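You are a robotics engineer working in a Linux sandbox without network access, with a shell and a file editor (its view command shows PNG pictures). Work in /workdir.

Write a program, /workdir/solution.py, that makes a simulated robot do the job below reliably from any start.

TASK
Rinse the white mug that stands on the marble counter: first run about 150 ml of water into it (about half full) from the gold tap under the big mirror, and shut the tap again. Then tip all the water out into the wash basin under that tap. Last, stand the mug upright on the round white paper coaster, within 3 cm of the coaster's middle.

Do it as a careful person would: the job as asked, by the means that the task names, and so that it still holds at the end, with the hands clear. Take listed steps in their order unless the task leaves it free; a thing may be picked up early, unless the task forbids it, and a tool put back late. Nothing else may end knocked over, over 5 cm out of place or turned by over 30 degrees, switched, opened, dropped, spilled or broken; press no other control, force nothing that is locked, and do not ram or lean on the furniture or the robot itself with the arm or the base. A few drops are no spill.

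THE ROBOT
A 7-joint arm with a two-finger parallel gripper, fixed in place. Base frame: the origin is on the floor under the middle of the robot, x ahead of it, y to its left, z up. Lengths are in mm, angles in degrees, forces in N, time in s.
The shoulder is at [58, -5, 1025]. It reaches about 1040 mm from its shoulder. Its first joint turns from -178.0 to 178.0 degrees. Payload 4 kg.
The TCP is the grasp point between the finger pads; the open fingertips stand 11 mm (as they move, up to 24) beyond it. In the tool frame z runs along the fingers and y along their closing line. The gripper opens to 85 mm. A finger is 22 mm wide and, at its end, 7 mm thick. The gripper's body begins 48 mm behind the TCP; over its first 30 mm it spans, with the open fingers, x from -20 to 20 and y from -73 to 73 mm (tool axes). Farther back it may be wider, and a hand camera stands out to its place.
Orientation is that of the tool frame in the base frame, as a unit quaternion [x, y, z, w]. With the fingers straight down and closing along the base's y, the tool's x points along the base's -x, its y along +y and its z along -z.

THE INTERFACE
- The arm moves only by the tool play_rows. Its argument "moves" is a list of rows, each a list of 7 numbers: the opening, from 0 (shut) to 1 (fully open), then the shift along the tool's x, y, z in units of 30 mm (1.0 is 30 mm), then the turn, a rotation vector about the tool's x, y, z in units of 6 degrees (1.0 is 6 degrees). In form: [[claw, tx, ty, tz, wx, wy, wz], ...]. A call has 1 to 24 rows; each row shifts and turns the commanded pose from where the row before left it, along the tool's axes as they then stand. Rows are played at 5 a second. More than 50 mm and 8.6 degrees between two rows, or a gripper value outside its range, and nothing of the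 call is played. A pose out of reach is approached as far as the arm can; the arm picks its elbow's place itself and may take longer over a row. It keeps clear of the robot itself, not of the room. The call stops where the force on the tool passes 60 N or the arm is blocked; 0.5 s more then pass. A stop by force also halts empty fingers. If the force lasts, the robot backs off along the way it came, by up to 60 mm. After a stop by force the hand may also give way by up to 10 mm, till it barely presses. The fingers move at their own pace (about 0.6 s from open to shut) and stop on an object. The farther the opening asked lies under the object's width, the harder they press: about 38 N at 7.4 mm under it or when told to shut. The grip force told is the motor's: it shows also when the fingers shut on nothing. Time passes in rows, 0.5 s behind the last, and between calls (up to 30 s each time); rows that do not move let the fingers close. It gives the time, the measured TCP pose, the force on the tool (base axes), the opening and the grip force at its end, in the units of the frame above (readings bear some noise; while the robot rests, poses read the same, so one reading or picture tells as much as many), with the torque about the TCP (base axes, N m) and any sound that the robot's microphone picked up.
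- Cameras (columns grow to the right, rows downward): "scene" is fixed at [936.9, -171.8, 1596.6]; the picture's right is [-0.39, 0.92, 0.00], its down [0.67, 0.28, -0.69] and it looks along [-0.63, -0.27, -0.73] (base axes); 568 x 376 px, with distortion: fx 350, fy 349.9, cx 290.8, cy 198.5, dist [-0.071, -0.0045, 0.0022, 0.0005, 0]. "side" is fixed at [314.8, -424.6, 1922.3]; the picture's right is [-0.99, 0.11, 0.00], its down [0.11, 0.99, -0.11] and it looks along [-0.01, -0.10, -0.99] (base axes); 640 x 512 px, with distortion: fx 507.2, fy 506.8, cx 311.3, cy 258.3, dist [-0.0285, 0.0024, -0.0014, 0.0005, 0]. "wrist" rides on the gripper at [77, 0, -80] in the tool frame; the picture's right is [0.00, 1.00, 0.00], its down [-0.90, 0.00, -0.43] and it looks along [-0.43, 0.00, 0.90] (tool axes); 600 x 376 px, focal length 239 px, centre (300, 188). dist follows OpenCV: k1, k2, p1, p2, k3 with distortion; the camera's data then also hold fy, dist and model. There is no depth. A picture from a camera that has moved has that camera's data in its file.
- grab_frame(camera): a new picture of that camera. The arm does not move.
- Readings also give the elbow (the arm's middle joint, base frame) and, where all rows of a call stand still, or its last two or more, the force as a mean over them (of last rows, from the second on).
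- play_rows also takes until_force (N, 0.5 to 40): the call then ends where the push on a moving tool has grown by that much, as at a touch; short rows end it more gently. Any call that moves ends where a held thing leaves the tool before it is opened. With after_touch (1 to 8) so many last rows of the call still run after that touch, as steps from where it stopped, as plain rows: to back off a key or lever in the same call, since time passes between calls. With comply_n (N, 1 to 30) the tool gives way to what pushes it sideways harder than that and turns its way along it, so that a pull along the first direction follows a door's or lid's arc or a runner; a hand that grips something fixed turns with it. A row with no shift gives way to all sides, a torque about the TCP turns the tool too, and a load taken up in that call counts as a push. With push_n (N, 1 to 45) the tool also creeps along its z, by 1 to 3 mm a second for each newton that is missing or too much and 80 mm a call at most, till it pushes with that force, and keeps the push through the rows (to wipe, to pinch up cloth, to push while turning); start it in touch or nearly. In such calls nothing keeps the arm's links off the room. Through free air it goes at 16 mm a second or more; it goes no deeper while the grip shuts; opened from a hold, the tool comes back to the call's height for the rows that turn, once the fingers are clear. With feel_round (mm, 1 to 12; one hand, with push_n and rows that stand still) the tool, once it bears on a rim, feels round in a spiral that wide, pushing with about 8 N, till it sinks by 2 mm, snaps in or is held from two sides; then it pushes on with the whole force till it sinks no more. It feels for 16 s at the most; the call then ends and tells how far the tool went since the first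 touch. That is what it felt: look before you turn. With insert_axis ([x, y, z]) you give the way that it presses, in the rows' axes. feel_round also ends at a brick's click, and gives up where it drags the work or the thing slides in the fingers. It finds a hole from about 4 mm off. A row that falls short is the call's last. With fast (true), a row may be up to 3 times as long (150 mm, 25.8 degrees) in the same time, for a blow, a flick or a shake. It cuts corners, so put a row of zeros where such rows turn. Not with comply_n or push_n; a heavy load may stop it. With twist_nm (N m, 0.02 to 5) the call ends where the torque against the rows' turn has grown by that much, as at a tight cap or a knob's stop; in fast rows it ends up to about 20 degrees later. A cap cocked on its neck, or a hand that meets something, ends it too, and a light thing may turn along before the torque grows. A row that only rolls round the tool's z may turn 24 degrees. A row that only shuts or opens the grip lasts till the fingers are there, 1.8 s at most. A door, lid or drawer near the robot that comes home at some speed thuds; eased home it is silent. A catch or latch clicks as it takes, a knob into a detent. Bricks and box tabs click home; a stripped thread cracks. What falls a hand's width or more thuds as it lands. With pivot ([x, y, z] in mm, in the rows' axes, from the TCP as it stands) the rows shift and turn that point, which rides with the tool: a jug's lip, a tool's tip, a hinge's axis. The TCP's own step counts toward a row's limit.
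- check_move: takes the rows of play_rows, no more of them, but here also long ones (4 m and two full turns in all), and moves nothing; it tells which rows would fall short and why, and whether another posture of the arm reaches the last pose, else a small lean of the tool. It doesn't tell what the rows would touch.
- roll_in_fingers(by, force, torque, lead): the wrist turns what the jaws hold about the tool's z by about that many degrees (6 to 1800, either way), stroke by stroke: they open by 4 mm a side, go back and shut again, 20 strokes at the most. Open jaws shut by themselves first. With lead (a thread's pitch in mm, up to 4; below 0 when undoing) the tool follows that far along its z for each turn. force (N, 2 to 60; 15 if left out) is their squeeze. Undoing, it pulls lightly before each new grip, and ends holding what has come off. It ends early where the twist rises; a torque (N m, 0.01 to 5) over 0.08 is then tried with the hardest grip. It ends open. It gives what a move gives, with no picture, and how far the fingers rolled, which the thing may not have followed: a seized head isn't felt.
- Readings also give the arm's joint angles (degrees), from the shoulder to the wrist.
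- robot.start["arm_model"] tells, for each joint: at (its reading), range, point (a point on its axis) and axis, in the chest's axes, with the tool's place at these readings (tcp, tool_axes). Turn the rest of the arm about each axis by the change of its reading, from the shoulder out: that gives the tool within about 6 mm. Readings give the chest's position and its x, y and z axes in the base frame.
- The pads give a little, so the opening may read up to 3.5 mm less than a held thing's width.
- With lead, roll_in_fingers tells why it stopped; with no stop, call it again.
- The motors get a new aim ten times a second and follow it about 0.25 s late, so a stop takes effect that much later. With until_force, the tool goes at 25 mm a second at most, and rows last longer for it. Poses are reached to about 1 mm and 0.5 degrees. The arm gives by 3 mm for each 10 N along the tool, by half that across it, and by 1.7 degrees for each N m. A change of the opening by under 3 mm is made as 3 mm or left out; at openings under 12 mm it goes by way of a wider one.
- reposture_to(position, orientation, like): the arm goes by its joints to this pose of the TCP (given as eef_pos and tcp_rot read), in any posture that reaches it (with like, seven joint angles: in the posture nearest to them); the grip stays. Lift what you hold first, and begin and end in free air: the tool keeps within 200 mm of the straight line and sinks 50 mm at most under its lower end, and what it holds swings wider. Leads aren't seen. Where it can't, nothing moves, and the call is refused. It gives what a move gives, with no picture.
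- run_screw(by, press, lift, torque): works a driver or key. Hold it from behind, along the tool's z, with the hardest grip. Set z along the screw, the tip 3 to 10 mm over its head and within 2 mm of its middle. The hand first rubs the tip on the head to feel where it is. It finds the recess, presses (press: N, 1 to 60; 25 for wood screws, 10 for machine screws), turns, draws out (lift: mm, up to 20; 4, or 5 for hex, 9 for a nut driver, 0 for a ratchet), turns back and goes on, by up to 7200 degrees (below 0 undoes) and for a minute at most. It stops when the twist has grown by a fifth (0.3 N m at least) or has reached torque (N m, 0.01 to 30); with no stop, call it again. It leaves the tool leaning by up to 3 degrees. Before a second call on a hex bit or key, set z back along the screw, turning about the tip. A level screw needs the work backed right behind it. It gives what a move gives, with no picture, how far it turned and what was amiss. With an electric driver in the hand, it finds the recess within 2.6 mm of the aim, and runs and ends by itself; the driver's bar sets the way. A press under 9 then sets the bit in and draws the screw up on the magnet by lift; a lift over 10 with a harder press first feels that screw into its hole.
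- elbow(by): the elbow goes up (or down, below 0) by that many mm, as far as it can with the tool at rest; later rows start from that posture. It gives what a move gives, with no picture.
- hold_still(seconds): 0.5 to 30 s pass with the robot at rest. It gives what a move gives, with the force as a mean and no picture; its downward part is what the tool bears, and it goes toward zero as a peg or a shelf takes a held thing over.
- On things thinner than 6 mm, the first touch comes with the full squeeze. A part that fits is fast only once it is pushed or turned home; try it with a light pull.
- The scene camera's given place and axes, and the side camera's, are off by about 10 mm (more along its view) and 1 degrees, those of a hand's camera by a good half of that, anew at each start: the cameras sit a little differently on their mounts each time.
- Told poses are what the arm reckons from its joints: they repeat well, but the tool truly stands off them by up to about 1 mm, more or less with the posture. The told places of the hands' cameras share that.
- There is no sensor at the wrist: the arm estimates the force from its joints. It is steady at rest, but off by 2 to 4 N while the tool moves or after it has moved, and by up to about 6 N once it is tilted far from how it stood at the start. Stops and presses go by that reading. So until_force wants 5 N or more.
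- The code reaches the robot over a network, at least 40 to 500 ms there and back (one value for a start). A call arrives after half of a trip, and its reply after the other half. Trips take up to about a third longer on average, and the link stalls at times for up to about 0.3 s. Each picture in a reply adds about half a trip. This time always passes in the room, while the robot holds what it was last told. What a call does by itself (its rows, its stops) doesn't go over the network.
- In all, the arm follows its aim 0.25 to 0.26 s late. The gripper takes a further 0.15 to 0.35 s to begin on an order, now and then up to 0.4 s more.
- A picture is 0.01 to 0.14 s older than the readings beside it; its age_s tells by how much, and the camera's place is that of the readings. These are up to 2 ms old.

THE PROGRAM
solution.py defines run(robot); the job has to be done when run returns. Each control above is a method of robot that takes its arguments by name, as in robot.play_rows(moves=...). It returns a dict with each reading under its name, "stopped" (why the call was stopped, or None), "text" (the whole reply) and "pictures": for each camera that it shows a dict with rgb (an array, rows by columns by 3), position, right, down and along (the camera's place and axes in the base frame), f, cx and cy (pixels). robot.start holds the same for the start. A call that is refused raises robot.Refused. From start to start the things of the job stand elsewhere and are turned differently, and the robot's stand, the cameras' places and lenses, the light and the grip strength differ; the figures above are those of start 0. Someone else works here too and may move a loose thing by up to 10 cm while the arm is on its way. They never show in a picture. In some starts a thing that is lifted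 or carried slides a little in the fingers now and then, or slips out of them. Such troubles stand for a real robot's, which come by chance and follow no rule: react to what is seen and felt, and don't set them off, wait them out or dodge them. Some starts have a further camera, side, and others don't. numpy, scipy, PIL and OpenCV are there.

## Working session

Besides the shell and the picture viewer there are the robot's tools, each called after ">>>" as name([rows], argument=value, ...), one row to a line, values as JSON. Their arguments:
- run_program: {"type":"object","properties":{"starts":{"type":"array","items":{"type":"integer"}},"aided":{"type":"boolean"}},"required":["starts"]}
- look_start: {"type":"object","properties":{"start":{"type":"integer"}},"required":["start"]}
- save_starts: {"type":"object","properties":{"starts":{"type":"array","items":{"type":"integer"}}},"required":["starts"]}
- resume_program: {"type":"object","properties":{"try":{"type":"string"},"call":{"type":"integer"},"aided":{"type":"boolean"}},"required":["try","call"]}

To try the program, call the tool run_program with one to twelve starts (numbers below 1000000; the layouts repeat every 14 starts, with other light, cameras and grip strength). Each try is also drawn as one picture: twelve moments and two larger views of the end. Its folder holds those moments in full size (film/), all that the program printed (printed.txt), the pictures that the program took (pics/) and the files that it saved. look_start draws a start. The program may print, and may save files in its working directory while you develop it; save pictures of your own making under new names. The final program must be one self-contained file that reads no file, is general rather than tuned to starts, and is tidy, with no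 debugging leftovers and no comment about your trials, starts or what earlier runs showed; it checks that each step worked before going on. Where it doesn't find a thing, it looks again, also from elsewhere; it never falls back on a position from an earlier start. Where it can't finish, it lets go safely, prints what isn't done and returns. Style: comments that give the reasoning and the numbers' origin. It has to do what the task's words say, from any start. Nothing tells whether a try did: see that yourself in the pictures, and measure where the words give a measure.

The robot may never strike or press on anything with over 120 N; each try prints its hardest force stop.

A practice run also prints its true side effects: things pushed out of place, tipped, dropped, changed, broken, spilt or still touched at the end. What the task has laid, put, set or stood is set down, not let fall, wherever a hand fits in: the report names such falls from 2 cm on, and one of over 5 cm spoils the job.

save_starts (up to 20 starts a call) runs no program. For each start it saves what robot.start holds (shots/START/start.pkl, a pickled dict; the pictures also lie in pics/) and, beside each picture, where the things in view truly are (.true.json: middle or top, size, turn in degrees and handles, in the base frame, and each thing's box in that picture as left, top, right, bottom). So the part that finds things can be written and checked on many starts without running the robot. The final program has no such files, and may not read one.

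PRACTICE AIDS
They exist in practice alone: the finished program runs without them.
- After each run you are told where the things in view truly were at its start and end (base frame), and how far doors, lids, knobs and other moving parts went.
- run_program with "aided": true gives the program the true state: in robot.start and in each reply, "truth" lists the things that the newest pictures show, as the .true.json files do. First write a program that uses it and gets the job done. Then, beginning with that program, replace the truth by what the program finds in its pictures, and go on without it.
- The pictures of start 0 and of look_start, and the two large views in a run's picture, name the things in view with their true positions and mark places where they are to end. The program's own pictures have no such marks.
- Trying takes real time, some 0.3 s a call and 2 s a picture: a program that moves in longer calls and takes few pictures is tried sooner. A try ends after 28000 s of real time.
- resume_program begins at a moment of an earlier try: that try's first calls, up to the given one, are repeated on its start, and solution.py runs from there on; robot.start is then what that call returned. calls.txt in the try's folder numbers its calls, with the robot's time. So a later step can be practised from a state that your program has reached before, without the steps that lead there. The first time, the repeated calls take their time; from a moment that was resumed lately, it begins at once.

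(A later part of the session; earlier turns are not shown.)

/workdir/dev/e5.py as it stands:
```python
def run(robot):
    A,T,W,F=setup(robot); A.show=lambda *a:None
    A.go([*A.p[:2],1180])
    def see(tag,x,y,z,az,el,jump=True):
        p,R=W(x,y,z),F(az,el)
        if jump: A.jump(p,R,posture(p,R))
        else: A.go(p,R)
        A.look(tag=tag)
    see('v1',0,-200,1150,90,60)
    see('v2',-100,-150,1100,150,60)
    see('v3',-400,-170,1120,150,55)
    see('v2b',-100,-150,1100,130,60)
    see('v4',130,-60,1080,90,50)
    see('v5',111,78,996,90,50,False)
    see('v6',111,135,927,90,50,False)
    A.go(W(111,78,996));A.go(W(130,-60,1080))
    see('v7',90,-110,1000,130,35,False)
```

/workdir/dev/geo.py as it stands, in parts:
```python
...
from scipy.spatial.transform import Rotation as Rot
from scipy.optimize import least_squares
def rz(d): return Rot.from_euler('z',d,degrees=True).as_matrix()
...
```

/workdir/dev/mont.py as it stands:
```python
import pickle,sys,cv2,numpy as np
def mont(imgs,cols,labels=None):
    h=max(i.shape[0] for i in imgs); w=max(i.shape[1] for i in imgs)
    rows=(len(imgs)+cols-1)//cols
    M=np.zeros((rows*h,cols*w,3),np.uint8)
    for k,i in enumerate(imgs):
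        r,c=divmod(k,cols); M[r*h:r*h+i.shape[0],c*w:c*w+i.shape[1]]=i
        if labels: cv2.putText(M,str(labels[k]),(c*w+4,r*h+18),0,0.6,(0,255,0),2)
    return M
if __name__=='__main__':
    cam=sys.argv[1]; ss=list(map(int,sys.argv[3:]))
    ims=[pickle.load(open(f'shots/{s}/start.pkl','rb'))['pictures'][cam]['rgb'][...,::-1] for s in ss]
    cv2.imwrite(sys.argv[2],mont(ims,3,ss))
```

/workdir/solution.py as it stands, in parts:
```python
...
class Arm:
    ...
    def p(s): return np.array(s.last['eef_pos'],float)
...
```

>>> run_program(starts=[1,3,5,7,9,16,22,25], aided=true)

```text
start 1: the program ran to its end; ended at 38 s after 19 calls; force stops 0; side effects: none; picture: runs/008_start1/film.png
truly, at the start (base frame, mm): mug middle [679.0, 126.0, 867.0], turned -135.0 degrees; wash basin middle [350.0, -462.0, 601.0], turned -135.0 degrees; right coaster top [602.0, -156.0, 820.0], turned -152.0 degrees; paper coaster middle [602.0, -156.0, 820.0], turned -173.0 degrees; polishing cloth middle [787.0, -232.0, 919.0], its own corners [[928.0, -221.0, 921.0], [777.0, -375.0, 921.0], [770.0, -375.0, 918.0], [969.0, -232.0, 918.0]], 54% lying open
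truly, at the end (base frame, mm): mug middle [679.0, 126.0, 867.0], turned -135.0 degrees; wash basin middle [350.0, -462.0, 601.0], turned -135.0 degrees; right coaster top [602.0, -156.0, 820.0], turned -152.0 degrees; basin tap knob middle [394.0, -663.0, 879.0], turned to 0.0 degrees (shut 0.0, open 90.0); wash basin stopper middle [337.0, -444.0, 679.0], turned to 90.0 degrees (shut 0.0, open 90.0); soap dish middle [562.0, -463.0, 826.0], turned -153.0 degrees; guest soap middle [570.0, -468.0, 835.0], turned -105.0 degrees
truly, parts that move: basin tap knob turns from 0 (shut) to 90 (open) degrees: 0 at the start, 0 to 0 on the way, 0 at the end; bamboo box drawer slides from 0 (shut) to 150 (open) mm: 0 at the start, 0 to 0 on the way, 0 at the end; wash basin stopper turns from 0 (shut) to 90 (open) degrees: 90 at the start, 90 to 90 on the way, 90 at the end

start 3: the program ran to its end; ended at 27 s after 19 calls; force stops 0; side effects: none; picture: runs/008_start3/film.png
truly, at the start (base frame, mm): mug middle [643.0, -325.0, 867.0], turned 180.0 degrees; wash basin middle [271.0, -574.0, 601.0], turned 180.0 degrees; right coaster top [752.0, -493.0, 820.0], turned -22.0 degrees; hair slide middle [-298.0, -370.0, 840.0], turned 83.0 degrees
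truly, at the end (base frame, mm): mug middle [643.0, -325.0, 867.0], turned 180.0 degrees; wash basin middle [271.0, -574.0, 601.0], turned 180.0 degrees; right coaster top [752.0, -493.0, 820.0], turned -22.0 degrees; basin tap knob middle [160.0, -748.0, 879.0], turned to 0.0 degrees (shut 0.0, open 90.0); wash basin stopper middle [275.0, -552.0, 679.0], turned to 90.0 degrees (shut 0.0, open 90.0); soap dish middle [420.0, -725.0, 826.0], turned 162.0 degrees; guest soap middle [422.0, -734.0, 835.0], turned -150.0 degrees
truly, parts that move: basin tap knob turns from 0 (shut) to 90 (open) degrees: 0 at the start, 0 to 0 on the way, 0 at the end; bamboo box drawer slides from 0 (shut) to 150 (open) mm: 0 at the start, 0 to 0 on the way, 0 at the end; wash basin stopper turns from 0 (shut) to 90 (open) degrees: 90 at the start, 90 to 90 on the way, 90 at the end

start 5: the program ran to its end; ended at 27 s after 19 calls; force stops 0; side effects: none; picture: runs/008_start5/film.png
truly, at the start (base frame, mm): mug middle [624.0, -493.0, 867.0], turned 180.0 degrees; wash basin middle [221.0, -674.0, 601.0], turned -180.0 degrees; right coaster top [647.0, -593.0, 820.0], turned -163.0 degrees
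truly, at the end (base frame, mm): mug middle [624.0, -493.0, 867.0], turned 180.0 degrees; wash basin middle [221.0, -674.0, 601.0], turned -180.0 degrees; right coaster top [647.0, -593.0, 820.0], turned -163.0 degrees; basin tap knob middle [110.0, -848.0, 879.0], turned to 0.0 degrees (shut 0.0, open 90.0); wash basin stopper middle [225.0, -652.0, 679.0], turned to 90.0 degrees (shut 0.0, open 90.0); soap dish middle [370.0, -825.0, 826.0], turned 162.0 degrees; guest soap middle [372.0, -834.0, 835.0], turned -150.0 degrees
truly, parts that move: basin tap knob turns from 0 (shut) to 90 (open) degrees: 0 at the start, 0 to 0 on the way, 0 at the end; bamboo box drawer slides from 0 (shut) to 150 (open) mm: 0 at the start, 0 to 0 on the way, 0 at the end; wash basin stopper turns from 0 (shut) to 90 (open) degrees: 90 at the start, 90 to 90 on the way, 90 at the end

start 7: the program ran to its end; ended at 29 s after 19 calls; force stops 0; side effects: none; picture: runs/008_start7/film.png
truly, at the start (base frame, mm): mug middle [840.0, -237.0, 867.0], turned 180.0 degrees; wash basin middle [321.0, -574.0, 601.0], turned 180.0 degrees; right coaster top [754.0, -412.0, 820.0], turned 166.0 degrees
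truly, at the end (base frame, mm): mug middle [840.0, -237.0, 867.0], turned 180.0 degrees; wash basin middle [321.0, -574.0, 601.0], turned 180.0 degrees; right coaster top [754.0, -412.0, 820.0], turned 166.0 degrees; basin tap knob middle [210.0, -748.0, 879.0], turned to 0.0 degrees (shut 0.0, open 90.0); wash basin stopper middle [325.0, -552.0, 679.0], turned to 90.0 degrees (shut 0.0, open 90.0); soap dish middle [470.0, -725.0, 826.0], turned 162.0 degrees; guest soap middle [472.0, -734.0, 835.0], turned -150.0 degrees
truly, parts that move: basin tap knob turns from 0 (shut) to 90 (open) degrees: 0 at the start, 0 to 0 on the way, 0 at the end; bamboo box drawer slides from 0 (shut) to 150 (open) mm: 0 at the start, 0 to 0 on the way, 0 at the end; wash basin stopper turns from 0 (shut) to 90 (open) degrees: 90 at the start, 90 to 90 on the way, 90 at the end

start 9: the program ran to its end; ended at 31 s after 19 calls; force stops 0; side effects: none; picture: runs/008_start9/film.png
truly, at the start (base frame, mm): mug middle [672.0, -608.0, 867.0], turned 180.0 degrees; wash basin middle [271.0, -674.0, 601.0], turned 180.0 degrees; right coaster top [658.0, -501.0, 820.0], turned -45.0 degrees; paper coaster middle [658.0, -501.0, 820.0], turned -65.0 degrees
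truly, at the end (base frame, mm): mug middle [672.0, -608.0, 867.0], turned 180.0 degrees; wash basin middle [271.0, -674.0, 601.0], turned 180.0 degrees; right coaster top [658.0, -501.0, 820.0], turned -45.0 degrees; basin tap knob middle [160.0, -848.0, 879.0], turned to 0.0 degrees (shut 0.0, open 90.0); wash basin stopper middle [275.0, -652.0, 679.0], turned to 90.0 degrees (shut 0.0, open 90.0); soap dish middle [420.0, -825.0, 826.0], turned 162.0 degrees; guest soap middle [422.0, -834.0, 835.0], turned -150.0 degrees
truly, parts that move: basin tap knob turns from 0 (shut) to 90 (open) degrees: 0 at the start, 0 to 0 on the way, 0 at the end; bamboo box drawer slides from 0 (shut) to 150 (open) mm: 0 at the start, 0 to 0 on the way, 0 at the end; wash basin stopper turns from 0 (shut) to 90 (open) degrees: 90 at the start, 90 to 90 on the way, 90 at the end

start 16: the program ran to its end; ended at 41 s after 19 calls; force stops 0; side effects: none; picture: runs/008_start16/film.png
truly, at the start (base frame, mm): mug middle [515.0, 567.0, 867.0], turned -90.0 degrees; wash basin middle [674.0, 221.0, 601.0], turned -90.0 degrees; right coaster top [595.0, 692.0, 820.0], turned -127.0 degrees
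truly, at the end (base frame, mm): mug middle [515.0, 567.0, 867.0], turned -90.0 degrees; wash basin middle [674.0, 221.0, 601.0], turned -90.0 degrees; right coaster top [595.0, 692.0, 820.0], turned -127.0 degrees; basin tap knob middle [848.0, 110.0, 879.0], turned to 0.0 degrees (shut 0.0, open 90.0); wash basin stopper middle [652.0, 225.0, 679.0], turned to 90.0 degrees (shut 0.0, open 90.0); soap dish middle [825.0, 370.0, 826.0], turned -108.0 degrees; guest soap middle [834.0, 372.0, 835.0], turned -60.0 degrees
truly, parts that move: basin tap knob turns from 0 (shut) to 90 (open) degrees: 0 at the start, 0 to 0 on the way, 0 at the end; bamboo box drawer slides from 0 (shut) to 150 (open) mm: 0 at the start, 0 to 0 on the way, 0 at the end; wash basin stopper turns from 0 (shut) to 90 (open) degrees: 90 at the start, 90 to 90 on the way, 90 at the end

start 22: the program ran to its end; ended at 26 s after 19 calls; force stops 0; side effects: none; picture: runs/008_start22/film.png
truly, at the start (base frame, mm): mug middle [531.0, 231.0, 867.0], turned -90.0 degrees; wash basin middle [574.0, -79.0, 601.0], turned -90.0 degrees; right coaster top [442.0, 464.0, 820.0], turned 22.0 degrees; paper coaster middle [442.0, 464.0, 820.0], turned 2.0 degrees; polishing cloth middle [721.0, 392.0, 919.0], its own corners [[812.0, 499.0, 921.0], [814.0, 284.0, 921.0], [809.0, 279.0, 918.0], [849.0, 521.0, 918.0]], 54% lying open; bamboo box drawer middle [702.0, 404.0, 853.0], slid to 0.0 (shut 0.0, open 150.0)
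truly, at the end (base frame, mm): mug middle [531.0, 231.0, 867.0], turned -90.0 degrees; wash basin middle [574.0, -79.0, 601.0], turned -90.0 degrees; right coaster top [442.0, 464.0, 820.0], turned 22.0 degrees; basin tap knob middle [748.0, -190.0, 879.0], turned to 0.0 degrees (shut 0.0, open 90.0); wash basin stopper middle [552.0, -75.0, 679.0], turned to 90.0 degrees (shut 0.0, open 90.0); soap dish middle [725.0, 70.0, 826.0], turned -108.0 degrees; guest soap middle [734.0, 72.0, 835.0], turned -60.0 degrees
truly, parts that move: bamboo box drawer slides from 0 (shut) to 150 (open) mm: 0 at the start, 0 to 0 on the way, 0 at the end; basin tap knob turns from 0 (shut) to 90 (open) degrees: 0 at the start, 0 to 0 on the way, 0 at the end; wash basin stopper turns from 0 (shut) to 90 (open) degrees: 90 at the start, 90 to 90 on the way, 90 at the end

start 25: the program ran to its end; ended at 31 s after 19 calls; force stops 0; side effects: none; picture: runs/008_start25/film.png
truly, at the start (base frame, mm): mug middle [668.0, -293.0, 867.0], turned 180.0 degrees; wash basin middle [221.0, -624.0, 601.0], turned -180.0 degrees; right coaster top [691.0, -579.0, 820.0], turned -156.0 degrees
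truly, at the end (base frame, mm): mug middle [668.0, -293.0, 867.0], turned 180.0 degrees; wash basin middle [221.0, -624.0, 601.0], turned -180.0 degrees; right coaster top [691.0, -579.0, 820.0], turned -156.0 degrees; basin tap knob middle [110.0, -798.0, 879.0], turned to 0.0 degrees (shut 0.0, open 90.0); wash basin stopper middle [225.0, -602.0, 679.0], turned to 90.0 degrees (shut 0.0, open 90.0); soap dish middle [370.0, -775.0, 826.0], turned 162.0 degrees; guest soap middle [372.0, -784.0, 835.0], turned -150.0 degrees
truly, parts that move: basin tap knob turns from 0 (shut) to 90 (open) degrees: 0 at the start, 0 to 0 on the way, 0 at the end; bamboo box drawer slides from 0 (shut) to 150 (open) mm: 0 at the start, 0 to 0 on the way, 0 at the end; wash basin stopper turns from 0 (shut) to 90 (open) degrees: 90 at the start, 90 to 90 on the way, 90 at the end
```

>>> save_starts(starts=[20,21,22,23,24,25,26,27,28,29,30,31,32,33,34,35,36,37,38,39])

```text
shots/20: start.pkl, pics/000_scene.true.json, pics/000_wrist.true.json, pics/000_side.true.json
shots/21: start.pkl, pics/000_scene.true.json, pics/000_wrist.true.json, pics/000_side.true.json
shots/22: start.pkl, pics/000_scene.true.json, pics/000_wrist.true.json, pics/000_side.true.json
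shots/23: start.pkl, pics/000_scene.true.json, pics/000_wrist.true.json, pics/000_side.true.json
shots/24: start.pkl, pics/000_scene.true.json, pics/000_wrist.true.json, pics/000_side.true.json
shots/25: start.pkl, pics/000_scene.true.json, pics/000_wrist.true.json, pics/000_side.true.json
shots/26: start.pkl, pics/000_scene.true.json, pics/000_wrist.true.json, pics/000_side.true.json
shots/27: start.pkl, pics/000_scene.true.json, pics/000_wrist.true.json, pics/000_side.true.json
shots/28: start.pkl, pics/000_scene.true.json, pics/000_wrist.true.json, pics/000_side.true.json
shots/29: start.pkl, pics/000_scene.true.json, pics/000_wrist.true.json, pics/000_side.true.json
shots/30: start.pkl, pics/000_scene.true.json, pics/000_wrist.true.json, pics/000_side.true.json
shots/31: start.pkl, pics/000_scene.true.json, pics/000_wrist.true.json, pics/000_side.true.json
shots/32: start.pkl, pics/000_scene.true.json, pics/000_wrist.true.json, pics/000_side.true.json
shots/33: start.pkl, pics/000_scene.true.json, pics/000_wrist.true.json, pics/000_side.true.json
shots/34: start.pkl, pics/000_scene.true.json, pics/000_wrist.true.json, pics/000_side.true.json
shots/35: start.pkl, pics/000_scene.true.json, pics/000_wrist.true.json, pics/000_side.true.json
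shots/36: start.pkl, pics/000_scene.true.json, pics/000_wrist.true.json, pics/000_side.true.json
shots/37: start.pkl, pics/000_scene.true.json, pics/000_wrist.true.json, pics/000_side.true.json
shots/38: start.pkl, pics/000_scene.true.json, pics/000_wrist.true.json, pics/000_side.true.json
shots/39: start.pkl, pics/000_scene.true.json, pics/000_wrist.true.json, pics/000_side.true.json
```

>>> save_starts(starts=[40,41,42,43,44,45,46,47,48,49,50,51,52,53,54,55,56,57,58,59])

```text
shots/40: start.pkl, pics/000_scene.true.json, pics/000_wrist.true.json, pics/000_side.true.json
shots/41: start.pkl, pics/000_scene.true.json, pics/000_wrist.true.json, pics/000_side.true.json
shots/42: start.pkl, pics/000_scene.true.json, pics/000_wrist.true.json, pics/000_side.true.json
shots/43: start.pkl, pics/000_scene.true.json, pics/000_wrist.true.json, pics/000_side.true.json
shots/44: start.pkl, pics/000_scene.true.json, pics/000_wrist.true.json, pics/000_side.true.json
shots/45: start.pkl, pics/000_scene.true.json, pics/000_wrist.true.json, pics/000_side.true.json
shots/46: start.pkl, pics/000_scene.true.json, pics/000_wrist.true.json, pics/000_side.true.json
shots/47: start.pkl, pics/000_scene.true.json, pics/000_wrist.true.json, pics/000_side.true.json
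shots/48: start.pkl, pics/000_scene.true.json, pics/000_wrist.true.json, pics/000_side.true.json
shots/49: start.pkl, pics/000_scene.true.json, pics/000_wrist.true.json, pics/000_side.true.json
shots/50: start.pkl, pics/000_scene.true.json, pics/000_wrist.true.json, pics/000_side.true.json
shots/51: start.pkl, pics/000_scene.true.json, pics/000_wrist.true.json, pics/000_side.true.json
shots/52: start.pkl, pics/000_scene.true.json, pics/000_wrist.true.json, pics/000_side.true.json
shots/53: start.pkl, pics/000_scene.true.json, pics/000_wrist.true.json, pics/000_side.true.json
shots/54: start.pkl, pics/000_scene.true.json, pics/000_wrist.true.json, pics/000_side.true.json
shots/55: start.pkl, pics/000_scene.true.json, pics/000_wrist.true.json, pics/000_side.true.json
shots/56: start.pkl, pics/000_scene.true.json, pics/000_wrist.true.json, pics/000_side.true.json
shots/57: start.pkl, pics/000_scene.true.json, pics/000_wrist.true.json, pics/000_side.true.json
shots/58: start.pkl, pics/000_scene.true.json, pics/000_wrist.true.json, pics/000_side.true.json
shots/59: start.pkl, pics/000_scene.true.json, pics/000_wrist.true.json, pics/000_side.true.json
```

>>> save_starts(starts=[60,61,62,63,64,65,66,67,68,69,70,71,72,73,74,75,76,77,78,79])

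```text
shots/60: start.pkl, pics/000_scene.true.json, pics/000_wrist.true.json, pics/000_side.true.json
shots/61: start.pkl, pics/000_scene.true.json, pics/000_wrist.true.json, pics/000_side.true.json
shots/62: start.pkl, pics/000_scene.true.json, pics/000_wrist.true.json, pics/000_side.true.json
shots/63: start.pkl, pics/000_scene.true.json, pics/000_wrist.true.json, pics/000_side.true.json
shots/64: start.pkl, pics/000_scene.true.json, pics/000_wrist.true.json, pics/000_side.true.json
shots/65: start.pkl, pics/000_scene.true.json, pics/000_wrist.true.json, pics/000_side.true.json
shots/66: start.pkl, pics/000_scene.true.json, pics/000_wrist.true.json, pics/000_side.true.json
shots/67: start.pkl, pics/000_scene.true.json, pics/000_wrist.true.json, pics/000_side.true.json
shots/68: start.pkl, pics/000_scene.true.json, pics/000_wrist.true.json, pics/000_side.true.json
shots/69: start.pkl, pics/000_scene.true.json, pics/000_wrist.true.json, pics/000_side.true.json
shots/70: start.pkl, pics/000_scene.true.json, pics/000_wrist.true.json, pics/000_side.true.json
shots/71: start.pkl, pics/000_scene.true.json, pics/000_wrist.true.json, pics/000_side.true.json
shots/72: start.pkl, pics/000_scene.true.json, pics/000_wrist.true.json, pics/000_side.true.json
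shots/73: start.pkl, pics/000_scene.true.json, pics/000_wrist.true.json, pics/000_side.true.json
shots/74: start.pkl, pics/000_scene.true.json, pics/000_wrist.true.json, pics/000_side.true.json
shots/75: start.pkl, pics/000_scene.true.json, pics/000_wrist.true.json, pics/000_side.true.json
shots/76: start.pkl, pics/000_scene.true.json, pics/000_wrist.true.json, pics/000_side.true.json
shots/77: start.pkl, pics/000_scene.true.json, pics/000_wrist.true.json, pics/000_side.true.json
shots/78: start.pkl, pics/000_scene.true.json, pics/000_wrist.true.json, pics/000_side.true.json
shots/79: start.pkl, pics/000_scene.true.json, pics/000_wrist.true.json, pics/000_side.true.json
```

```bash
cd /workdir
cat > dev/p1_head.py <<'E'
import cv2
import numpy as np
from scipy.optimize import least_squares
from scipy.spatial.transform import Rotation

COUNTER = 820.0
FLOOR = 680.0
FRONT_Y = -373.0
JOINT_X = 362.0
OPENING = (-253.0, 253.0, -255.0, 72.0)
DRAIN = np.array([-4.0, -22.0, FLOOR])
E
cat > dev/p2_view.py <<'E'


# ---------------------------------------------------------------- geometry

def turn_z(degrees):
    return Rotation.from_euler('z', degrees, degrees=True).as_matrix()


def turn_by(vector):
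    return Rotation.from_rotvec(vector, degrees=True).as_matrix()


def wrap(degrees):
    return (degrees + 180.0) % 360.0 - 180.0


def heading(degrees):
    """Level unit vector(s) at an azimuth."""
    a = np.radians(degrees)
    return np.stack([np.cos(a), np.sin(a), np.zeros_like(a)], -1)


class Pose:
    """A position p and axes R (columns), both given in an outer frame."""

    def __init__(self, p, R):
        self.p, self.R = np.array(p, float), np.array(R, float)

    def outer(self, points):
        return np.asarray(points, float) @ self.R.T + self.p

    def inner(self, points):
        return (np.asarray(points, float) - self.p) @ self.R

    def __matmul__(self, other):
        return Pose(self.outer(other.p), self.R @ other.R)

    def inverse(self):
        return Pose(-self.R.T @ self.p, self.R.T)

    def shifted(self, by):
        return Pose(self.p + by, self.R)


def hand_pose(p, azimuth, dip, roll=0.0):
    """Fingers along an azimuth and dipped under the level; unrolled, they
    close level and the camera is on top."""
    ahead, d = heading(azimuth), np.radians(dip)
    z = ahead * np.cos(d) - UP * np.sin(d)
    x = ahead * np.sin(d) + UP * np.cos(d)
    return Pose(p, np.column_stack([x, np.cross(z, x), z]) @ turn_z(roll))


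# ---------------------------------------------------------------- pictures

class View:
    """A picture and the pose of its camera.

    It is kept as logarithms, so that differences do not depend on the light:
    `light` is the brightness and `warmth` is red over blue. Marble is warm,
    gold is warmer, and the mug and the coaster are much less so.
    """

    def __init__(self, picture, tool=None):
        rgb = cv2.GaussianBlur(picture['rgb'].astype(np.float32), (0, 0), 0.7)
        log = np.log(rgb + 8.0)
        self.light = log.mean(2)
        self.warmth = cv2.GaussianBlur(log[..., 0] - log[..., 2], (0, 0), 0.8)
        axes = [picture[key] for key in ('right', 'down', 'along')]
        self.camera = Pose(picture['position'], np.column_stack(axes))
        self.focal = np.array([picture['f'], picture.get('fy', picture['f'])])
        self.centre = np.array([picture['cx'], picture['cy']])
        self.dist = picture.get('dist')
        self.tool = tool
        # The fingers fill two wedges in the lower part of a wrist picture.
        self.free = np.ones(self.light.shape, np.uint8)
        if tool is not None:
            v, u = np.indices(self.free.shape)
            aside = np.abs(u - self.centre[0])
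            self.free[(v > 222) & (aside > 45) & (aside < 135 + 1.7 * (v - 222))] = 0

    def project(self, points, camera=None):
        local = (camera or self.camera).inner(points)
        xy = local[..., :2] / np.maximum(local[..., 2:], 1.0)
        if self.dist is not None:
            k1, k2, p1, p2, k3 = self.dist
            x, y = xy[..., 0], xy[..., 1]
            r = np.minimum(x * x + y * y, 2.0)  # the model folds back far outside the picture
            gain = 1 + r * (k1 + r * (k2 + r * k3))
            xy = np.stack([x * gain + 2 * p1 * x * y + p2 * (r + 2 * x * x),
                           y * gain + 2 * p2 * x * y + p1 * (r + 2 * y * y)], -1)
        return np.where(local[..., 2:] > 1.0, self.centre + self.focal * xy, -1e4)

    def sample(self, image, pixels, masked=True):
        """Values at a 2-d array of pixels; NaN outside the picture and on the fingers."""
        pixels = np.clip(pixels, -1e4, 1e4).astype(np.float32)
        values = cv2.remap(image, pixels, None, cv2.INTER_LINEAR, borderValue=np.nan)
        if masked:
            values[cv2.remap(self.free, pixels, None, cv2.INTER_NEAREST) == 0] = np.nan
        return values

    def plan(self, image, z, xs, ys):
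        """The picture as seen from straight above, true to scale at the height z."""
        x, y = np.meshgrid(xs, ys)
        return self.sample(image, self.project(np.stack([x, y, np.full(x.shape, z)], -1)))
E
cat > dev/p3_room.py <<'E'


# ---------------------------------------------------------------- finding the basin

CELL = 6.0
GRID_X = np.arange(-1320.0, 1020.0, CELL)
GRID_Y = np.arange(0.0, 1080.0, CELL)
YAWS = np.arange(0.0, 360.0, 2.0)


def slide(grid, dx, dy):
    """The grid's values dx, dy mm away from each cell."""
    return np.roll(grid, (-int(round(dy / CELL)), -int(round(dx / CELL))), (0, 1))


def patch_mean(grid, x0, x1, y0, y1):
    """For each cell as the room's origin: the mean over that patch of the room."""
    size = (int((x1 - x0) / CELL) // 2 * 2 + 1, int((y1 - y0) / CELL) // 2 * 2 + 1)
    return slide(cv2.blur(grid, size), (x0 + x1) / 2, (y0 + y1) / 2)


def evidence(contrast, full, slack=0):
    """A contrast as a vote from 0 to 1, allowed to lie `slack` cells off."""
    vote = np.nan_to_num(np.clip(contrast / full, 0, 1))
    return cv2.dilate(vote, np.ones((2 * slack + 1,) * 2, np.uint8))


def basin_scores(view):
    """How well the fixed fittings match a picture, for each yaw and origin.

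    The second basin and the mirror image have the same shape, but neither has
    both the counter's front edge before it and the dark joint on its right.
    """
    axis = np.arange(-1800.0, 1800.0, CELL / 2)
    layers = [(view.light, COUNTER), (view.light, FLOOR),
              (view.warmth, COUNTER), (view.warmth, SPOUT_TOP - 15)]
    plans = np.dstack([cv2.blur(view.plan(image, z, axis, axis), (2, 2)) for image, z in layers])
    left, right, near, far = OPENING
    scores = []
    for yaw in YAWS:
        R = turn_z(yaw)[:2, :2]
        warp = np.column_stack([2 * R, (R @ [GRID_X[0], GRID_Y[0]] - axis[0]) / (CELL / 2)])
        top, floor, warm, gold = cv2.split(cv2.warpAffine(
            plans, warp, (len(GRID_X), len(GRID_Y)),
            flags=cv2.INTER_LINEAR | cv2.WARP_INVERSE_MAP, borderValue=[np.nan] * 4))
        across_x = np.abs(slide(top, 6, 0) - slide(top, -6, 0))
        across_y = np.abs(slide(top, 0, 6) - slide(top, 0, -6))
        sides = evidence(across_x - 2 * across_y, 0.08, 1)
        ends = evidence(across_y - 2 * across_x, 0.08, 1)
        busy = evidence(np.hypot(across_x, across_y) - 0.04, 0.1)
        front = evidence(slide(top, 0, 12) - slide(top, 0, -12), 0.7)
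        joint = evidence(np.minimum(slide(top, 12, 0), slide(top, -12, 0)) - top, 0.15, 1)
        around = [slide(floor, *step) for step in ((42, 0), (-42, 0), (0, 42), (0, -42))]
        drain = evidence(np.min(around, 0) - cv2.blur(floor, (3, 3)), 0.6, 2)
        spout = evidence(gold - slide(warm, 0, -400), 0.3)
        score = (2 * patch_mean(front, -550, JOINT_X, FRONT_Y, FRONT_Y)
                 + patch_mean(joint, JOINT_X, JOINT_X, -350, 100)
                 + 0.5 * sum(patch_mean(sides, x, x, near, far) for x in (left, right))
                 + 0.5 * sum(patch_mean(ends, left, right, y, y) for y in (near, far))
                 + slide(drain, *DRAIN[:2])
                 + patch_mean(spout, 0, 18, 30, 150)
                 - patch_mean(busy, -300, 330, -345, -285)
                 - patch_mean(busy, left + 40, right - 40, near + 40, -80))
        scores.append(score[STANDS])
    return np.array(scores)


def rough_room(scores):
    """The best room frame from the scores of one or more pictures, and its score."""
    # Cameras disagree by up to 3 cm and 2 degrees, so each may vote for its neighbours.
    total = sum(maximum_filter(s, (3, 9, 9), mode=('wrap', 'nearest', 'nearest')) + 0.5 * s
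                for s in scores)
    k, j, i = np.unravel_index(np.argmax(total), total.shape)
    R = turn_z(YAWS[k])
    origin = R @ [GRID_X[STANDS[1]][i], GRID_Y[STANDS[0]][j], 0.0]
    return Pose(origin, R), total[k, j, i] / 1.5, total / 1.5
E
python3 - <<'E'
s=open('/workdir/dev/p1_head.py').read()
s=s.replace("from scipy.optimize","from scipy.ndimage import maximum_filter\nfrom scipy.optimize")+"UP = np.array([0.0, 0.0, 1.0])\nSPOUT_TOP = 1000.0\n"
open('/workdir/dev/p1_head.py','w').write(s)
s=open('/workdir/dev/p3_room.py').read()
s=s.replace("YAWS = np.arange(0.0, 360.0, 2.0)\n","YAWS = np.arange(0.0, 360.0, 2.0)\n# The robot stands before the counter with the basin in reach: these origins.\nSTANDS = (slice(*np.searchsorted(GRID_Y, [440, 860])), slice(*np.searchsorted(GRID_X, [-700, 600])))\n")
open('/workdir/dev/p3_room.py','w').write(s)
E
cat > dev/lib.py <<'E'
import glob,pickle,json,sys,time
exec(''.join(open(f).read() for f in sorted(glob.glob('/workdir/dev/p[0-9]_*.py'))))
sys.path.insert(0,'/workdir/dev')
from mont import mont
def shot(s):
    d=pickle.load(open(f'/workdir/shots/{s}/start.pkl','rb')); T={}
    for f in glob.glob(f'/workdir/shots/{s}/pics/*.true.json'):
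        for o in json.load(open(f))['things']: T[o['name']]=o
    return d,T
def true_room(s):
    b=shot(s%14)[1]['wash basin']; return Pose([*b['centre'][:2],0],turn_z(b['yaw']))
def yaw_of(P): return np.degrees(np.arctan2(P.R[1,0],P.R[0,0]))
E
cat > dev/t_rough.py <<'E'
from lib import *
for s in range(int(sys.argv[1]),int(sys.argv[2])):
    d,T=shot(s); tr=true_room(s); t=time.time()
    tool=Pose(d['eef_pos'],Rotation.from_quat(d['tcp_rot']).as_matrix())
    S={c:basin_scores(View(p,tool if c=='wrist' else None)) for c,p in d['pictures'].items()}
    out=f'{s}'
    for keys in (['scene'],['scene','wrist'],list(S)):
        room,sc,tot=rough_room([S[k] for k in keys]); e=tr.inner(room.p); dy=wrap(yaw_of(room)-yaw_of(tr))
        o=tr.R.T@tr.p; k=int(round(yaw_of(tr)%360/2)); 
        far=(np.abs(wrap(YAWS-yaw_of(tr)))[:,None,None]>8)|(np.abs(GRID_Y[STANDS[0]]-o[1])[None,:,None]>90)|(np.abs(GRID_X[STANDS[1]]-o[0])[None,None,:]>120)
        out+=f' | {e[0]:4.0f} {e[1]:4.0f} {dy:3.0f} {sc:.1f}/{tot[far].max():.1f}'+(' BAD' if np.hypot(*e[:2])>45 or abs(dy)>3 else '')
    print(out,f'{time.time()-t:.0f}s',flush=True)
E
cd dev; (python3 t_rough.py 0 40 > ../view/r1.txt &  python3 t_rough.py 40 80 > ../view/r2.txt; wait); cat ../view/r1.txt ../view/r2.txt | awk '{print}' | sort -t/ -k1 | head -0; head -14 ../view/r1.txt; grep -h BAD ../view/r?.txt; python3 - <<'E'
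import re,numpy as np
R=np.array([[float(x) for x in re.findall(r'-?[\d.]+',l)] for f in('r1','r2') for l in open(f'../view/{f}.txt')])
for k in range(3):
    e=R[:,1+5*k:6+5*k]; print(k,np.abs(e[:,:3]).max(0),'min score',np.sort(e[:,3])[:4],'max false',e[:,4].max(),'margin',np.sort(e[:,3]-e[:,4])[:4].round(1))
E
```

```text
0 |  867 -1068 -180 0.0/0.0 BAD |  867 -1068 -180 0.0/0.0 BAD |  867 -1068 -180 0.0/0.0 BAD 11s
1 |   99 -1380 135 0.0/0.0 BAD |   99 -1380 135 0.0/0.0 BAD |   99 -1380 135 0.0/0.0 BAD 9s
2 | -223 -1370  90 0.0/0.0 BAD | -223 -1370  90 0.0/0.0 BAD | -223 -1370  90 0.0/0.0 BAD 10s
3 |  666  458 -60 1.3/1.3 BAD |  666  458 -60 1.3/1.3 BAD |  666  458 -60 1.3/1.3 BAD 10s
4 |  967 -1118 -180 0.0/0.0 BAD |  967 -1118 -180 0.0/0.0 BAD |  967 -1118 -180 0.0/0.0 BAD 9s
5 |  917 -1118 -180 0.0/0.0 BAD |  917 -1118 -180 0.0/0.0 BAD |  917 -1118 -180 0.0/0.0 BAD 9s
6 |  917 -1118 -180 0.0/0.0 BAD |  917 -1118 -180 0.0/0.0 BAD |  917 -1118 -180 0.0/0.0 BAD 9s
7 | 1017 -1018 -180 0.0/0.0 BAD | 1017 -1018 -180 0.0/0.0 BAD | 1017 -1018 -180 0.0/0.0 BAD 10s
8 | -523 -1270  90 0.0/0.0 BAD | -523 -1270  90 0.0/0.0 BAD | -523 -1270  90 0.0/0.0 BAD 9s
9 |  967 -1118 -180 0.0/0.0 BAD |  967 -1118 -180 0.0/0.0 BAD |  967 -1118 -180 0.0/0.0 BAD 10s
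10 |  867 -1068 -180 0.0/0.0 BAD |  867 -1068 -180 0.0/0.0 BAD |  867 -1068 -180 0.0/0.0 BAD 8s
11 | 1159 -252 -36 1.0/1.0 BAD | 1159 -252 -36 1.0/1.0 BAD | 1159 -252 -36 1.0/1.0 BAD 9s
12 | -373 -1320  90 0.0/0.0 BAD | -373 -1320  90 0.0/0.0 BAD | -373 -1320  90 0.0/0.0 BAD 10s
13 |  917 -1068 -180 0.0/0.0 BAD |  917 -1068 -180 0.0/0.0 BAD |  917 -1068 -180 0.0/0.0 BAD 9s
0 |  867 -1068 -180 0.0/0.0 BAD |  867 -1068 -180 0.0/0.0 BAD |  867 -1068 -180 0.0/0.0 BAD 11s
1 |   99 -1380 135 0.0/0.0 BAD |   99 -1380 135 0.0/0.0 BAD |   99 -1380 135 0.0/0.0 BAD 9s
2 | -223 -1370  90 0.0/0.0 BAD | -223 -1370  90 0.0/0.0 BAD | -223 -1370  90 0.0/0.0 BAD 10s
3 |  666  458 -60 1.3/1.3 BAD |  666  458 -60 1.3/1.3 BAD |  666  458 -60 1.3/1.3 BAD 10s
4 |  967 -1118 -180 0.0/0.0 BAD |  967 -1118 -180 0.0/0.0 BAD |  967 -1118 -180 0.0/0.0 BAD 9s
5 |  917 -1118 -180 0.0/0.0 BAD |  917 -1118 -180 0.0/0.0 BAD |  917 -1118 -180 0.0/0.0 BAD 9s
6 |  917 -1118 -180 0.0/0.0 BAD |  917 -1118 -180 0.0/0.0 BAD |  917 -1118 -180 0.0/0.0 BAD 9s
7 | 1017 -1018 -180 0.0/0.0 BAD | 1017 -1018 -180 0.0/0.0 BAD | 1017 -1018 -180 0.0/0.0 BAD 10s
8 | -523 -1270  90 0.0/0.0 BAD | -523 -1270  90 0.0/0.0 BAD | -523 -1270  90 0.0/0.0 BAD 9s
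9 |  967 -1118 -180 0.0/0.0 BAD |  967 -1118 -180 0.0/0.0 BAD |  967 -1118 -180 0.0/0.0 BAD 10s
10 |  867 -1068 -180 0.0/0.0 BAD |  867 -1068 -180 0.0/0.0 BAD |  867 -1068 -180 0.0/0.0 BAD 8s
11 | 1159 -252 -36 1.0/1.0 BAD | 1159 -252 -36 1.0/1.0 BAD | 1159 -252 -36 1.0/1.0 BAD 9s
12 | -373 -1320  90 0.0/0.0 BAD | -373 -1320  90 0.0/0.0 BAD | -373 -1320  90 0.0/0.0 BAD 10s
13 |  917 -1068 -180 0.0/0.0 BAD |  917 -1068 -180 0.0/0.0 BAD |  917 -1068 -180 0.0/0.0 BAD 9s
14 |  867 -1068 -180 0.0/0.0 BAD |  867 -1068 -180 0.0/0.0 BAD |  867 -1068 -180 0.0/0.0 BAD 9s
15 |   99 -1380 135 0.0/0.0 BAD |   99 -1380 135 0.0/0.0 BAD |   99 -1380 135 0.0/0.0 BAD 7s
16 | -223 -1370  90 0.0/0.0 BAD | -223 -1370  90 0.0/0.0 BAD | -223 -1370  90 0.0/0.0 BAD 9s
17 | 1023 -966 -168 1.1/1.1 BAD | 1023 -966 -168 1.1/1.1 BAD | 1023 -966 -168 1.1/1.1 BAD 10s
18 |  967 -1118 -180 0.0/0.0 BAD |  967 -1118 -180 0.0/0.0 BAD |  967 -1118 -180 0.0/0.0 BAD 9s
19 |  917 -1118 -180 0.0/0.0 BAD |  917 -1118 -180 0.0/0.0 BAD |  917 -1118 -180 0.0/0.0 BAD 10s
20 |  917 -1118 -180 0.0/0.0 BAD |  917 -1118 -180 0.0/0.0 BAD |  917 -1118 -180 0.0/0.0 BAD 9s
21 | 1017 -1018 -180 0.0/0.0 BAD | 1017 -1018 -180 0.0/0.0 BAD | 1017 -1018 -180 0.0/0.0 BAD 9s
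22 | -523 -1270  90 0.0/0.0 BAD | -523 -1270  90 0.0/0.0 BAD | -523 -1270  90 0.0/0.0 BAD 9s
23 |  967 -1118 -180 0.0/0.0 BAD |  967 -1118 -180 0.0/0.0 BAD |  967 -1118 -180 0.0/0.0 BAD 10s
24 |  867 -1068 -180 0.0/0.0 BAD |  867 -1068 -180 0.0/0.0 BAD |  867 -1068 -180 0.0/0.0 BAD 10s
25 |  917 -1068 -180 0.0/0.0 BAD |  917 -1068 -180 0.0/0.0 BAD |  917 -1068 -180 0.0/0.0 BAD 7s
26 | -373 -1320  90 0.0/0.0 BAD | -373 -1320  90 0.0/0.0 BAD | -373 -1320  90 0.0/0.0 BAD 6s
27 |  917 -1068 -180 0.0/0.0 BAD |  917 -1068 -180 0.0/0.0 BAD |  917 -1068 -180 0.0/0.0 BAD 8s
28 |  808  -99 -108 1.0/1.0 BAD |  808  -99 -108 1.0/1.0 BAD |  808  -99 -108 1.0/1.0 BAD 9s
29 |   99 -1380 135 0.0/0.0 BAD |   99 -1380 135 0.0/0.0 BAD |   99 -1380 135 0.0/0.0 BAD 7s
30 | -223 -1370  90 0.0/0.0 BAD | -223 -1370  90 0.0/0.0 BAD | -223 -1370  90 0.0/0.0 BAD 5s
31 |  967 -1018 -180 0.0/0.0 BAD |  967 -1018 -180 0.0/0.0 BAD |  967 -1018 -180 0.0/0.0 BAD 7s
32 |  967 -1118 -180 0.0/0.0 BAD |  967 -1118 -180 0.0/0.0 BAD |  967 -1118 -180 0.0/0.0 BAD 10s
33 |  917 -1118 -180 0.0/0.0 BAD |  917 -1118 -180 0.0/0.0 BAD |  917 -1118 -180 0.0/0.0 BAD 11s
34 |  653  -26   0 2.7/2.7 BAD |  653  -26   0 2.7/2.7 BAD |  653  -26   0 2.7/2.7 BAD 10s
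35 | 1017 -1018 -180 0.0/0.0 BAD | 1017 -1018 -180 0.0/0.0 BAD | 1017 -1018 -180 0.0/0.0 BAD 8s
36 | -523 -1270  90 0.0/0.0 BAD | -523 -1270  90 0.0/0.0 BAD | -523 -1270  90 0.0/0.0 BAD 10s
37 |  967 -1118 -180 0.0/0.0 BAD |  967 -1118 -180 0.0/0.0 BAD |  967 -1118 -180 0.0/0.0 BAD 9s
38 |  867 -1068 -180 0.0/0.0 BAD |  867 -1068 -180 0.0/0.0 BAD |  867 -1068 -180 0.0/0.0 BAD 8s
39 |  917 -1068 -180 0.0/0.0 BAD |  917 -1068 -180 0.0/0.0 BAD |  917 -1068 -180 0.0/0.0 BAD 8s
40 | -373 -1320  90 0.0/0.0 BAD | -373 -1320  90 0.0/0.0 BAD | -373 -1320  90 0.0/0.0 BAD 10s
41 |  917 -1068 -180 0.0/0.0 BAD |  917 -1068 -180 0.0/0.0 BAD |  917 -1068 -180 0.0/0.0 BAD 9s
42 |  867 -1068 -180 0.0/0.0 BAD |  867 -1068 -180 0.0/0.0 BAD |  867 -1068 -180 0.0/0.0 BAD 10s
43 |  431  131 -89 1.0/1.0 BAD |  431  131 -89 1.0/1.0 BAD |  431  131 -89 1.0/1.0 BAD 10s
44 | -223 -1370  90 0.0/0.0 BAD | -223 -1370  90 0.0/0.0 BAD | -223 -1370  90 0.0/0.0 BAD 9s
45 |  967 -1018 -180 0.0/0.0 BAD |  967 -1018 -180 0.0/0.0 BAD |  967 -1018 -180 0.0/0.0 BAD 8s
46 |  967 -1118 -180 0.0/0.0 BAD |  967 -1118 -180 0.0/0.0 BAD |  967 -1118 -180 0.0/0.0 BAD 9s
47 |  917 -1118 -180 0.0/0.0 BAD |  917 -1118 -180 0.0/0.0 BAD |  917 -1118 -180 0.0/0.0 BAD 9s
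48 |  917 -1118 -180 0.0/0.0 BAD |  917 -1118 -180 0.0/0.0 BAD |  917 -1118 -180 0.0/0.0 BAD 10s
49 | 1017 -1018 -180 0.0/0.0 BAD | 1017 -1018 -180 0.0/0.0 BAD | 1017 -1018 -180 0.0/0.0 BAD 10s
50 | -523 -1270  90 0.0/0.0 BAD | -523 -1270  90 0.0/0.0 BAD | -523 -1270  90 0.0/0.0 BAD 8s
51 |  967 -1118 -180 0.0/0.0 BAD |  967 -1118 -180 0.0/0.0 BAD |  967 -1118 -180 0.0/0.0 BAD 10s
52 |  867 -1068 -180 0.0/0.0 BAD |  867 -1068 -180 0.0/0.0 BAD |  867 -1068 -180 0.0/0.0 BAD 10s
53 | -223  -30  90 1.0/1.0 BAD | -223  -30  90 1.0/1.0 BAD | -223  -30  90 1.0/1.0 BAD 9s
54 | -373 -1320  90 0.0/0.0 BAD | -373 -1320  90 0.0/0.0 BAD | -373 -1320  90 0.0/0.0 BAD 8s
55 |  917 -1068 -180 0.0/0.0 BAD |  917 -1068 -180 0.0/0.0 BAD |  917 -1068 -180 0.0/0.0 BAD 7s
56 |  867 -1068 -180 0.0/0.0 BAD |  867 -1068 -180 0.0/0.0 BAD |  867 -1068 -180 0.0/0.0 BAD 9s
57 |   99 -1380 135 0.0/0.0 BAD |   99 -1380 135 0.0/0.0 BAD |   99 -1380 135 0.0/0.0 BAD 10s
58 | -223 -1370  90 0.0/0.0 BAD | -223 -1370  90 0.0/0.0 BAD | -223 -1370  90 0.0/0.0 BAD 10s
59 |  967 -1018 -180 0.0/0.0 BAD |  967 -1018 -180 0.0/0.0 BAD |  967 -1018 -180 0.0/0.0 BAD 10s
60 |  967 -1118 -180 0.0/0.0 BAD |  967 -1118 -180 0.0/0.0 BAD |  967 -1118 -180 0.0/0.0 BAD 9s
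61 |  917 -1118 -180 0.0/0.0 BAD |  917 -1118 -180 0.0/0.0 BAD |  917 -1118 -180 0.0/0.0 BAD 10s
62 |  917 -1118 -180 0.0/0.0 BAD |  917 -1118 -180 0.0/0.0 BAD |  917 -1118 -180 0.0/0.0 BAD 9s
63 | 1017 -1018 -180 0.0/0.0 BAD | 1017 -1018 -180 0.0/0.0 BAD | 1017 -1018 -180 0.0/0.0 BAD 10s
64 | -523 -1270  90 0.0/0.0 BAD | -523 -1270  90 0.0/0.0 BAD | -523 -1270  90 0.0/0.0 BAD 9s
65 | -382  -33  86 0.9/0.9 BAD | -382  -33  86 0.9/0.9 BAD | -382  -33  86 0.9/0.9 BAD 7s
66 |   -2  402  44 0.0/0.0 BAD |   -2  402  44 0.0/0.0 BAD |   -2  402  44 0.0/0.0 BAD 8s
67 |  917 -1068 -180 0.0/0.0 BAD |  917 -1068 -180 0.0/0.0 BAD |  917 -1068 -180 0.0/0.0 BAD 7s
68 | -373 -1320  90 0.0/0.0 BAD | -373 -1320  90 0.0/0.0 BAD | -373 -1320  90 0.0/0.0 BAD 7s
69 |  917 -1068 -180 0.0/0.0 BAD |  917 -1068 -180 0.0/0.0 BAD |  917 -1068 -180 0.0/0.0 BAD 5s
70 |  867 -1068 -180 0.0/0.0 BAD |  867 -1068 -180 0.0/0.0 BAD |  867 -1068 -180 0.0/0.0 BAD 5s
71 |   99 -1380 135 0.0/0.0 BAD |   99 -1380 135 0.0/0.0 BAD |   99 -1380 135 0.0/0.0 BAD 6s
72 | -223 -1370  90 0.0/0.0 BAD | -223 -1370  90 0.0/0.0 BAD | -223 -1370  90 0.0/0.0 BAD 10s
73 |  787 -136 -90 2.6/2.6 BAD |  787 -136 -90 2.6/2.6 BAD |  787 -136 -90 2.6/2.6 BAD 11s
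74 | 1028 -345 -124 1.0/1.0 BAD | 1028 -345 -124 1.0/1.0 BAD | 1028 -345 -124 1.0/1.0 BAD 11s
75 |  917 -1118 -180 0.0/0.0 BAD |  917 -1118 -180 0.0/0.0 BAD |  917 -1118 -180 0.0/0.0 BAD 8s
76 |  917 -1118 -180 0.0/0.0 BAD |  917 -1118 -180 0.0/0.0 BAD |  917 -1118 -180 0.0/0.0 BAD 8s
77 | 1017 -1018 -180 0.0/0.0 BAD | 1017 -1018 -180 0.0/0.0 BAD | 1017 -1018 -180 0.0/0.0 BAD 9s
78 | -523 -1270  90 0.0/0.0 BAD | -523 -1270  90 0.0/0.0 BAD | -523 -1270  90 0.0/0.0 BAD 9s
79 |  967 -1118 -180 0.0/0.0 BAD |  967 -1118 -180 0.0/0.0 BAD |  967 -1118 -180 0.0/0.0 BAD 9s
0 [1159. 1380.  180.] min score [0. 0. 0. 0.] max false 2.7 margin [0. 0. 0. 0.]
1 [1159. 1380.  180.] min score [0. 0. 0. 0.] max false 2.7 margin [0. 0. 0. 0.]
2 [1159. 1380.  180.] min score [0. 0. 0. 0.] max false 2.7 margin [0. 0. 0. 0.]
```

```bash
cd /workdir/dev; sed -i 's/cv2.blur(view.plan(image, z, axis, axis), (2, 2))/cv2.GaussianBlur(view.plan(image, z, axis, axis), (3, 3), 0)/; s/cv2.blur(floor, (3, 3))/cv2.GaussianBlur(floor, (3, 3), 2)/' p3_room.py
cat > sum_rough.py <<'E'
import re,numpy as np
R=np.array([[float(x) for x in re.findall(r'-?[\d.]+',l)] for f in('r1','r2') for l in open(f'../view/{f}.txt')])
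for k in range(3):
    e=R[:,1+5*k:6+5*k]; print(k,np.abs(e[:,:3]).max(0),'min score',np.sort(e[:,3])[:4],'max false',e[:,4].max(),'margin',np.sort(e[:,3]-e[:,4])[:4].round(1))
E
python3 t_rough.py 0 2;  (python3 t_rough.py 0 40 > ../view/r1.txt &  python3 t_rough.py 40 80 > ../view/r2.txt; wait);  grep -h BAD ../view/r?.txt | head -8; python3 sum_rough.py
```

```text
0 |  -25   -6   2 5.7/4.1 |  -19   -6   2 7.3/5.2 |   -9   -6   0 13.3/8.8 7s
1 |   15    0  -1 4.6/3.6 |   -3    1  -1 6.9/5.7 |    7   15   1 12.6/9.1 9s
10 |  -39  -24   0 4.8/3.8 BAD |   -3  -18   0 8.4/6.9 |   -3   -6   0 14.7/10.1 6s
20 |    1  -22   4 4.5/4.1 BAD |   11   -2   0 7.7/5.3 |   -1   -2   0 14.0/8.9 5s
35 |  -23   40   4 5.0/4.6 BAD |  -18    9   2 6.9/5.8 |  -18    9   2 12.8/9.5 6s
47 | -469    4   0 3.8/3.8 BAD |   -1   -2   0 6.3/5.8 |    5    4   0 13.0/9.3 5s
57 | -594   17   1 4.6/4.6 BAD | -495    9  -1 6.4/6.4 BAD |  -11    9   1 10.5/9.6 6s
61 | -463   10   0 3.7/3.7 BAD |    5   -8   0 4.9/4.9 |   -1   -8   0 11.6/8.2 5s
64 |  -55   20  -0 5.9/3.9 BAD |  -25   20  -0 9.5/6.9 |   -1   20  -0 14.3/10.6 6s
69 |  -37   30   0 6.4/4.1 BAD |  -31   12   0 8.9/5.9 |  -19   12   0 14.1/9.3 9s
0 [594.  42.   4.] min score [3.7 3.8 4.3 4.4] max false 4.6 margin [0.  0.  0.  0.3]
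1 [495.  23.   2.] min score [4.9 6.3 6.3 6.4] max false 7.2 margin [0.  0.  0.5 0.7]
2 [23. 20.  2.] min score [10.5 11.6 12.4 12.5] max false 11.0 margin [0.9 2.4 3.1 3.1]
```

```bash
cd /workdir; python3 dev/mont.py scene view/a.png 47 57 61 20 35 10; sort -t'|' -k2 view/r?.txt | awk '{split($6,a,"/"); if (a[1]-a[2]<0.8) print}' | cut -c1-60
```

```text
20 |    1  -22   4 4.5/4.1 BAD |   11   -2   0 7.7/5.3 |   -
12 |    5  -12  -0 5.1/4.6 |   -1   -6  -0 8.6/6.7 |   -1   
78 |   -5    6  -2 4.3/3.6 |   -7    2  -0 6.3/5.6 |   -1   
29 |   -5   -3   1 4.9/4.6 |    9   -6  -1 9.0/6.7 |  -15   
51 |   13    4   0 5.0/4.3 |    7    4   0 7.5/5.6 |   19   
53 |   17   30   0 4.8/4.2 |   17   18   0 7.5/6.3 |   -1   
43 |  -11   -3   1 4.4/3.7 |   -3   -5  -1 6.9/5.3 |    9   
71 |  -17  -21   1 4.5/3.7 |    1  -15   1 6.7/5.6 |   13   
35 |  -23   40   4 5.0/4.6 BAD |  -18    9   2 6.9/5.8 |  -1
61 | -463   10   0 3.7/3.7 BAD |    5   -8   0 4.9/4.9 |   -
47 | -469    4   0 3.8/3.8 BAD |   -1   -2   0 6.3/5.8 |    
57 | -594   17   1 4.6/4.6 BAD | -495    9  -1 6.4/6.4 BAD |
```

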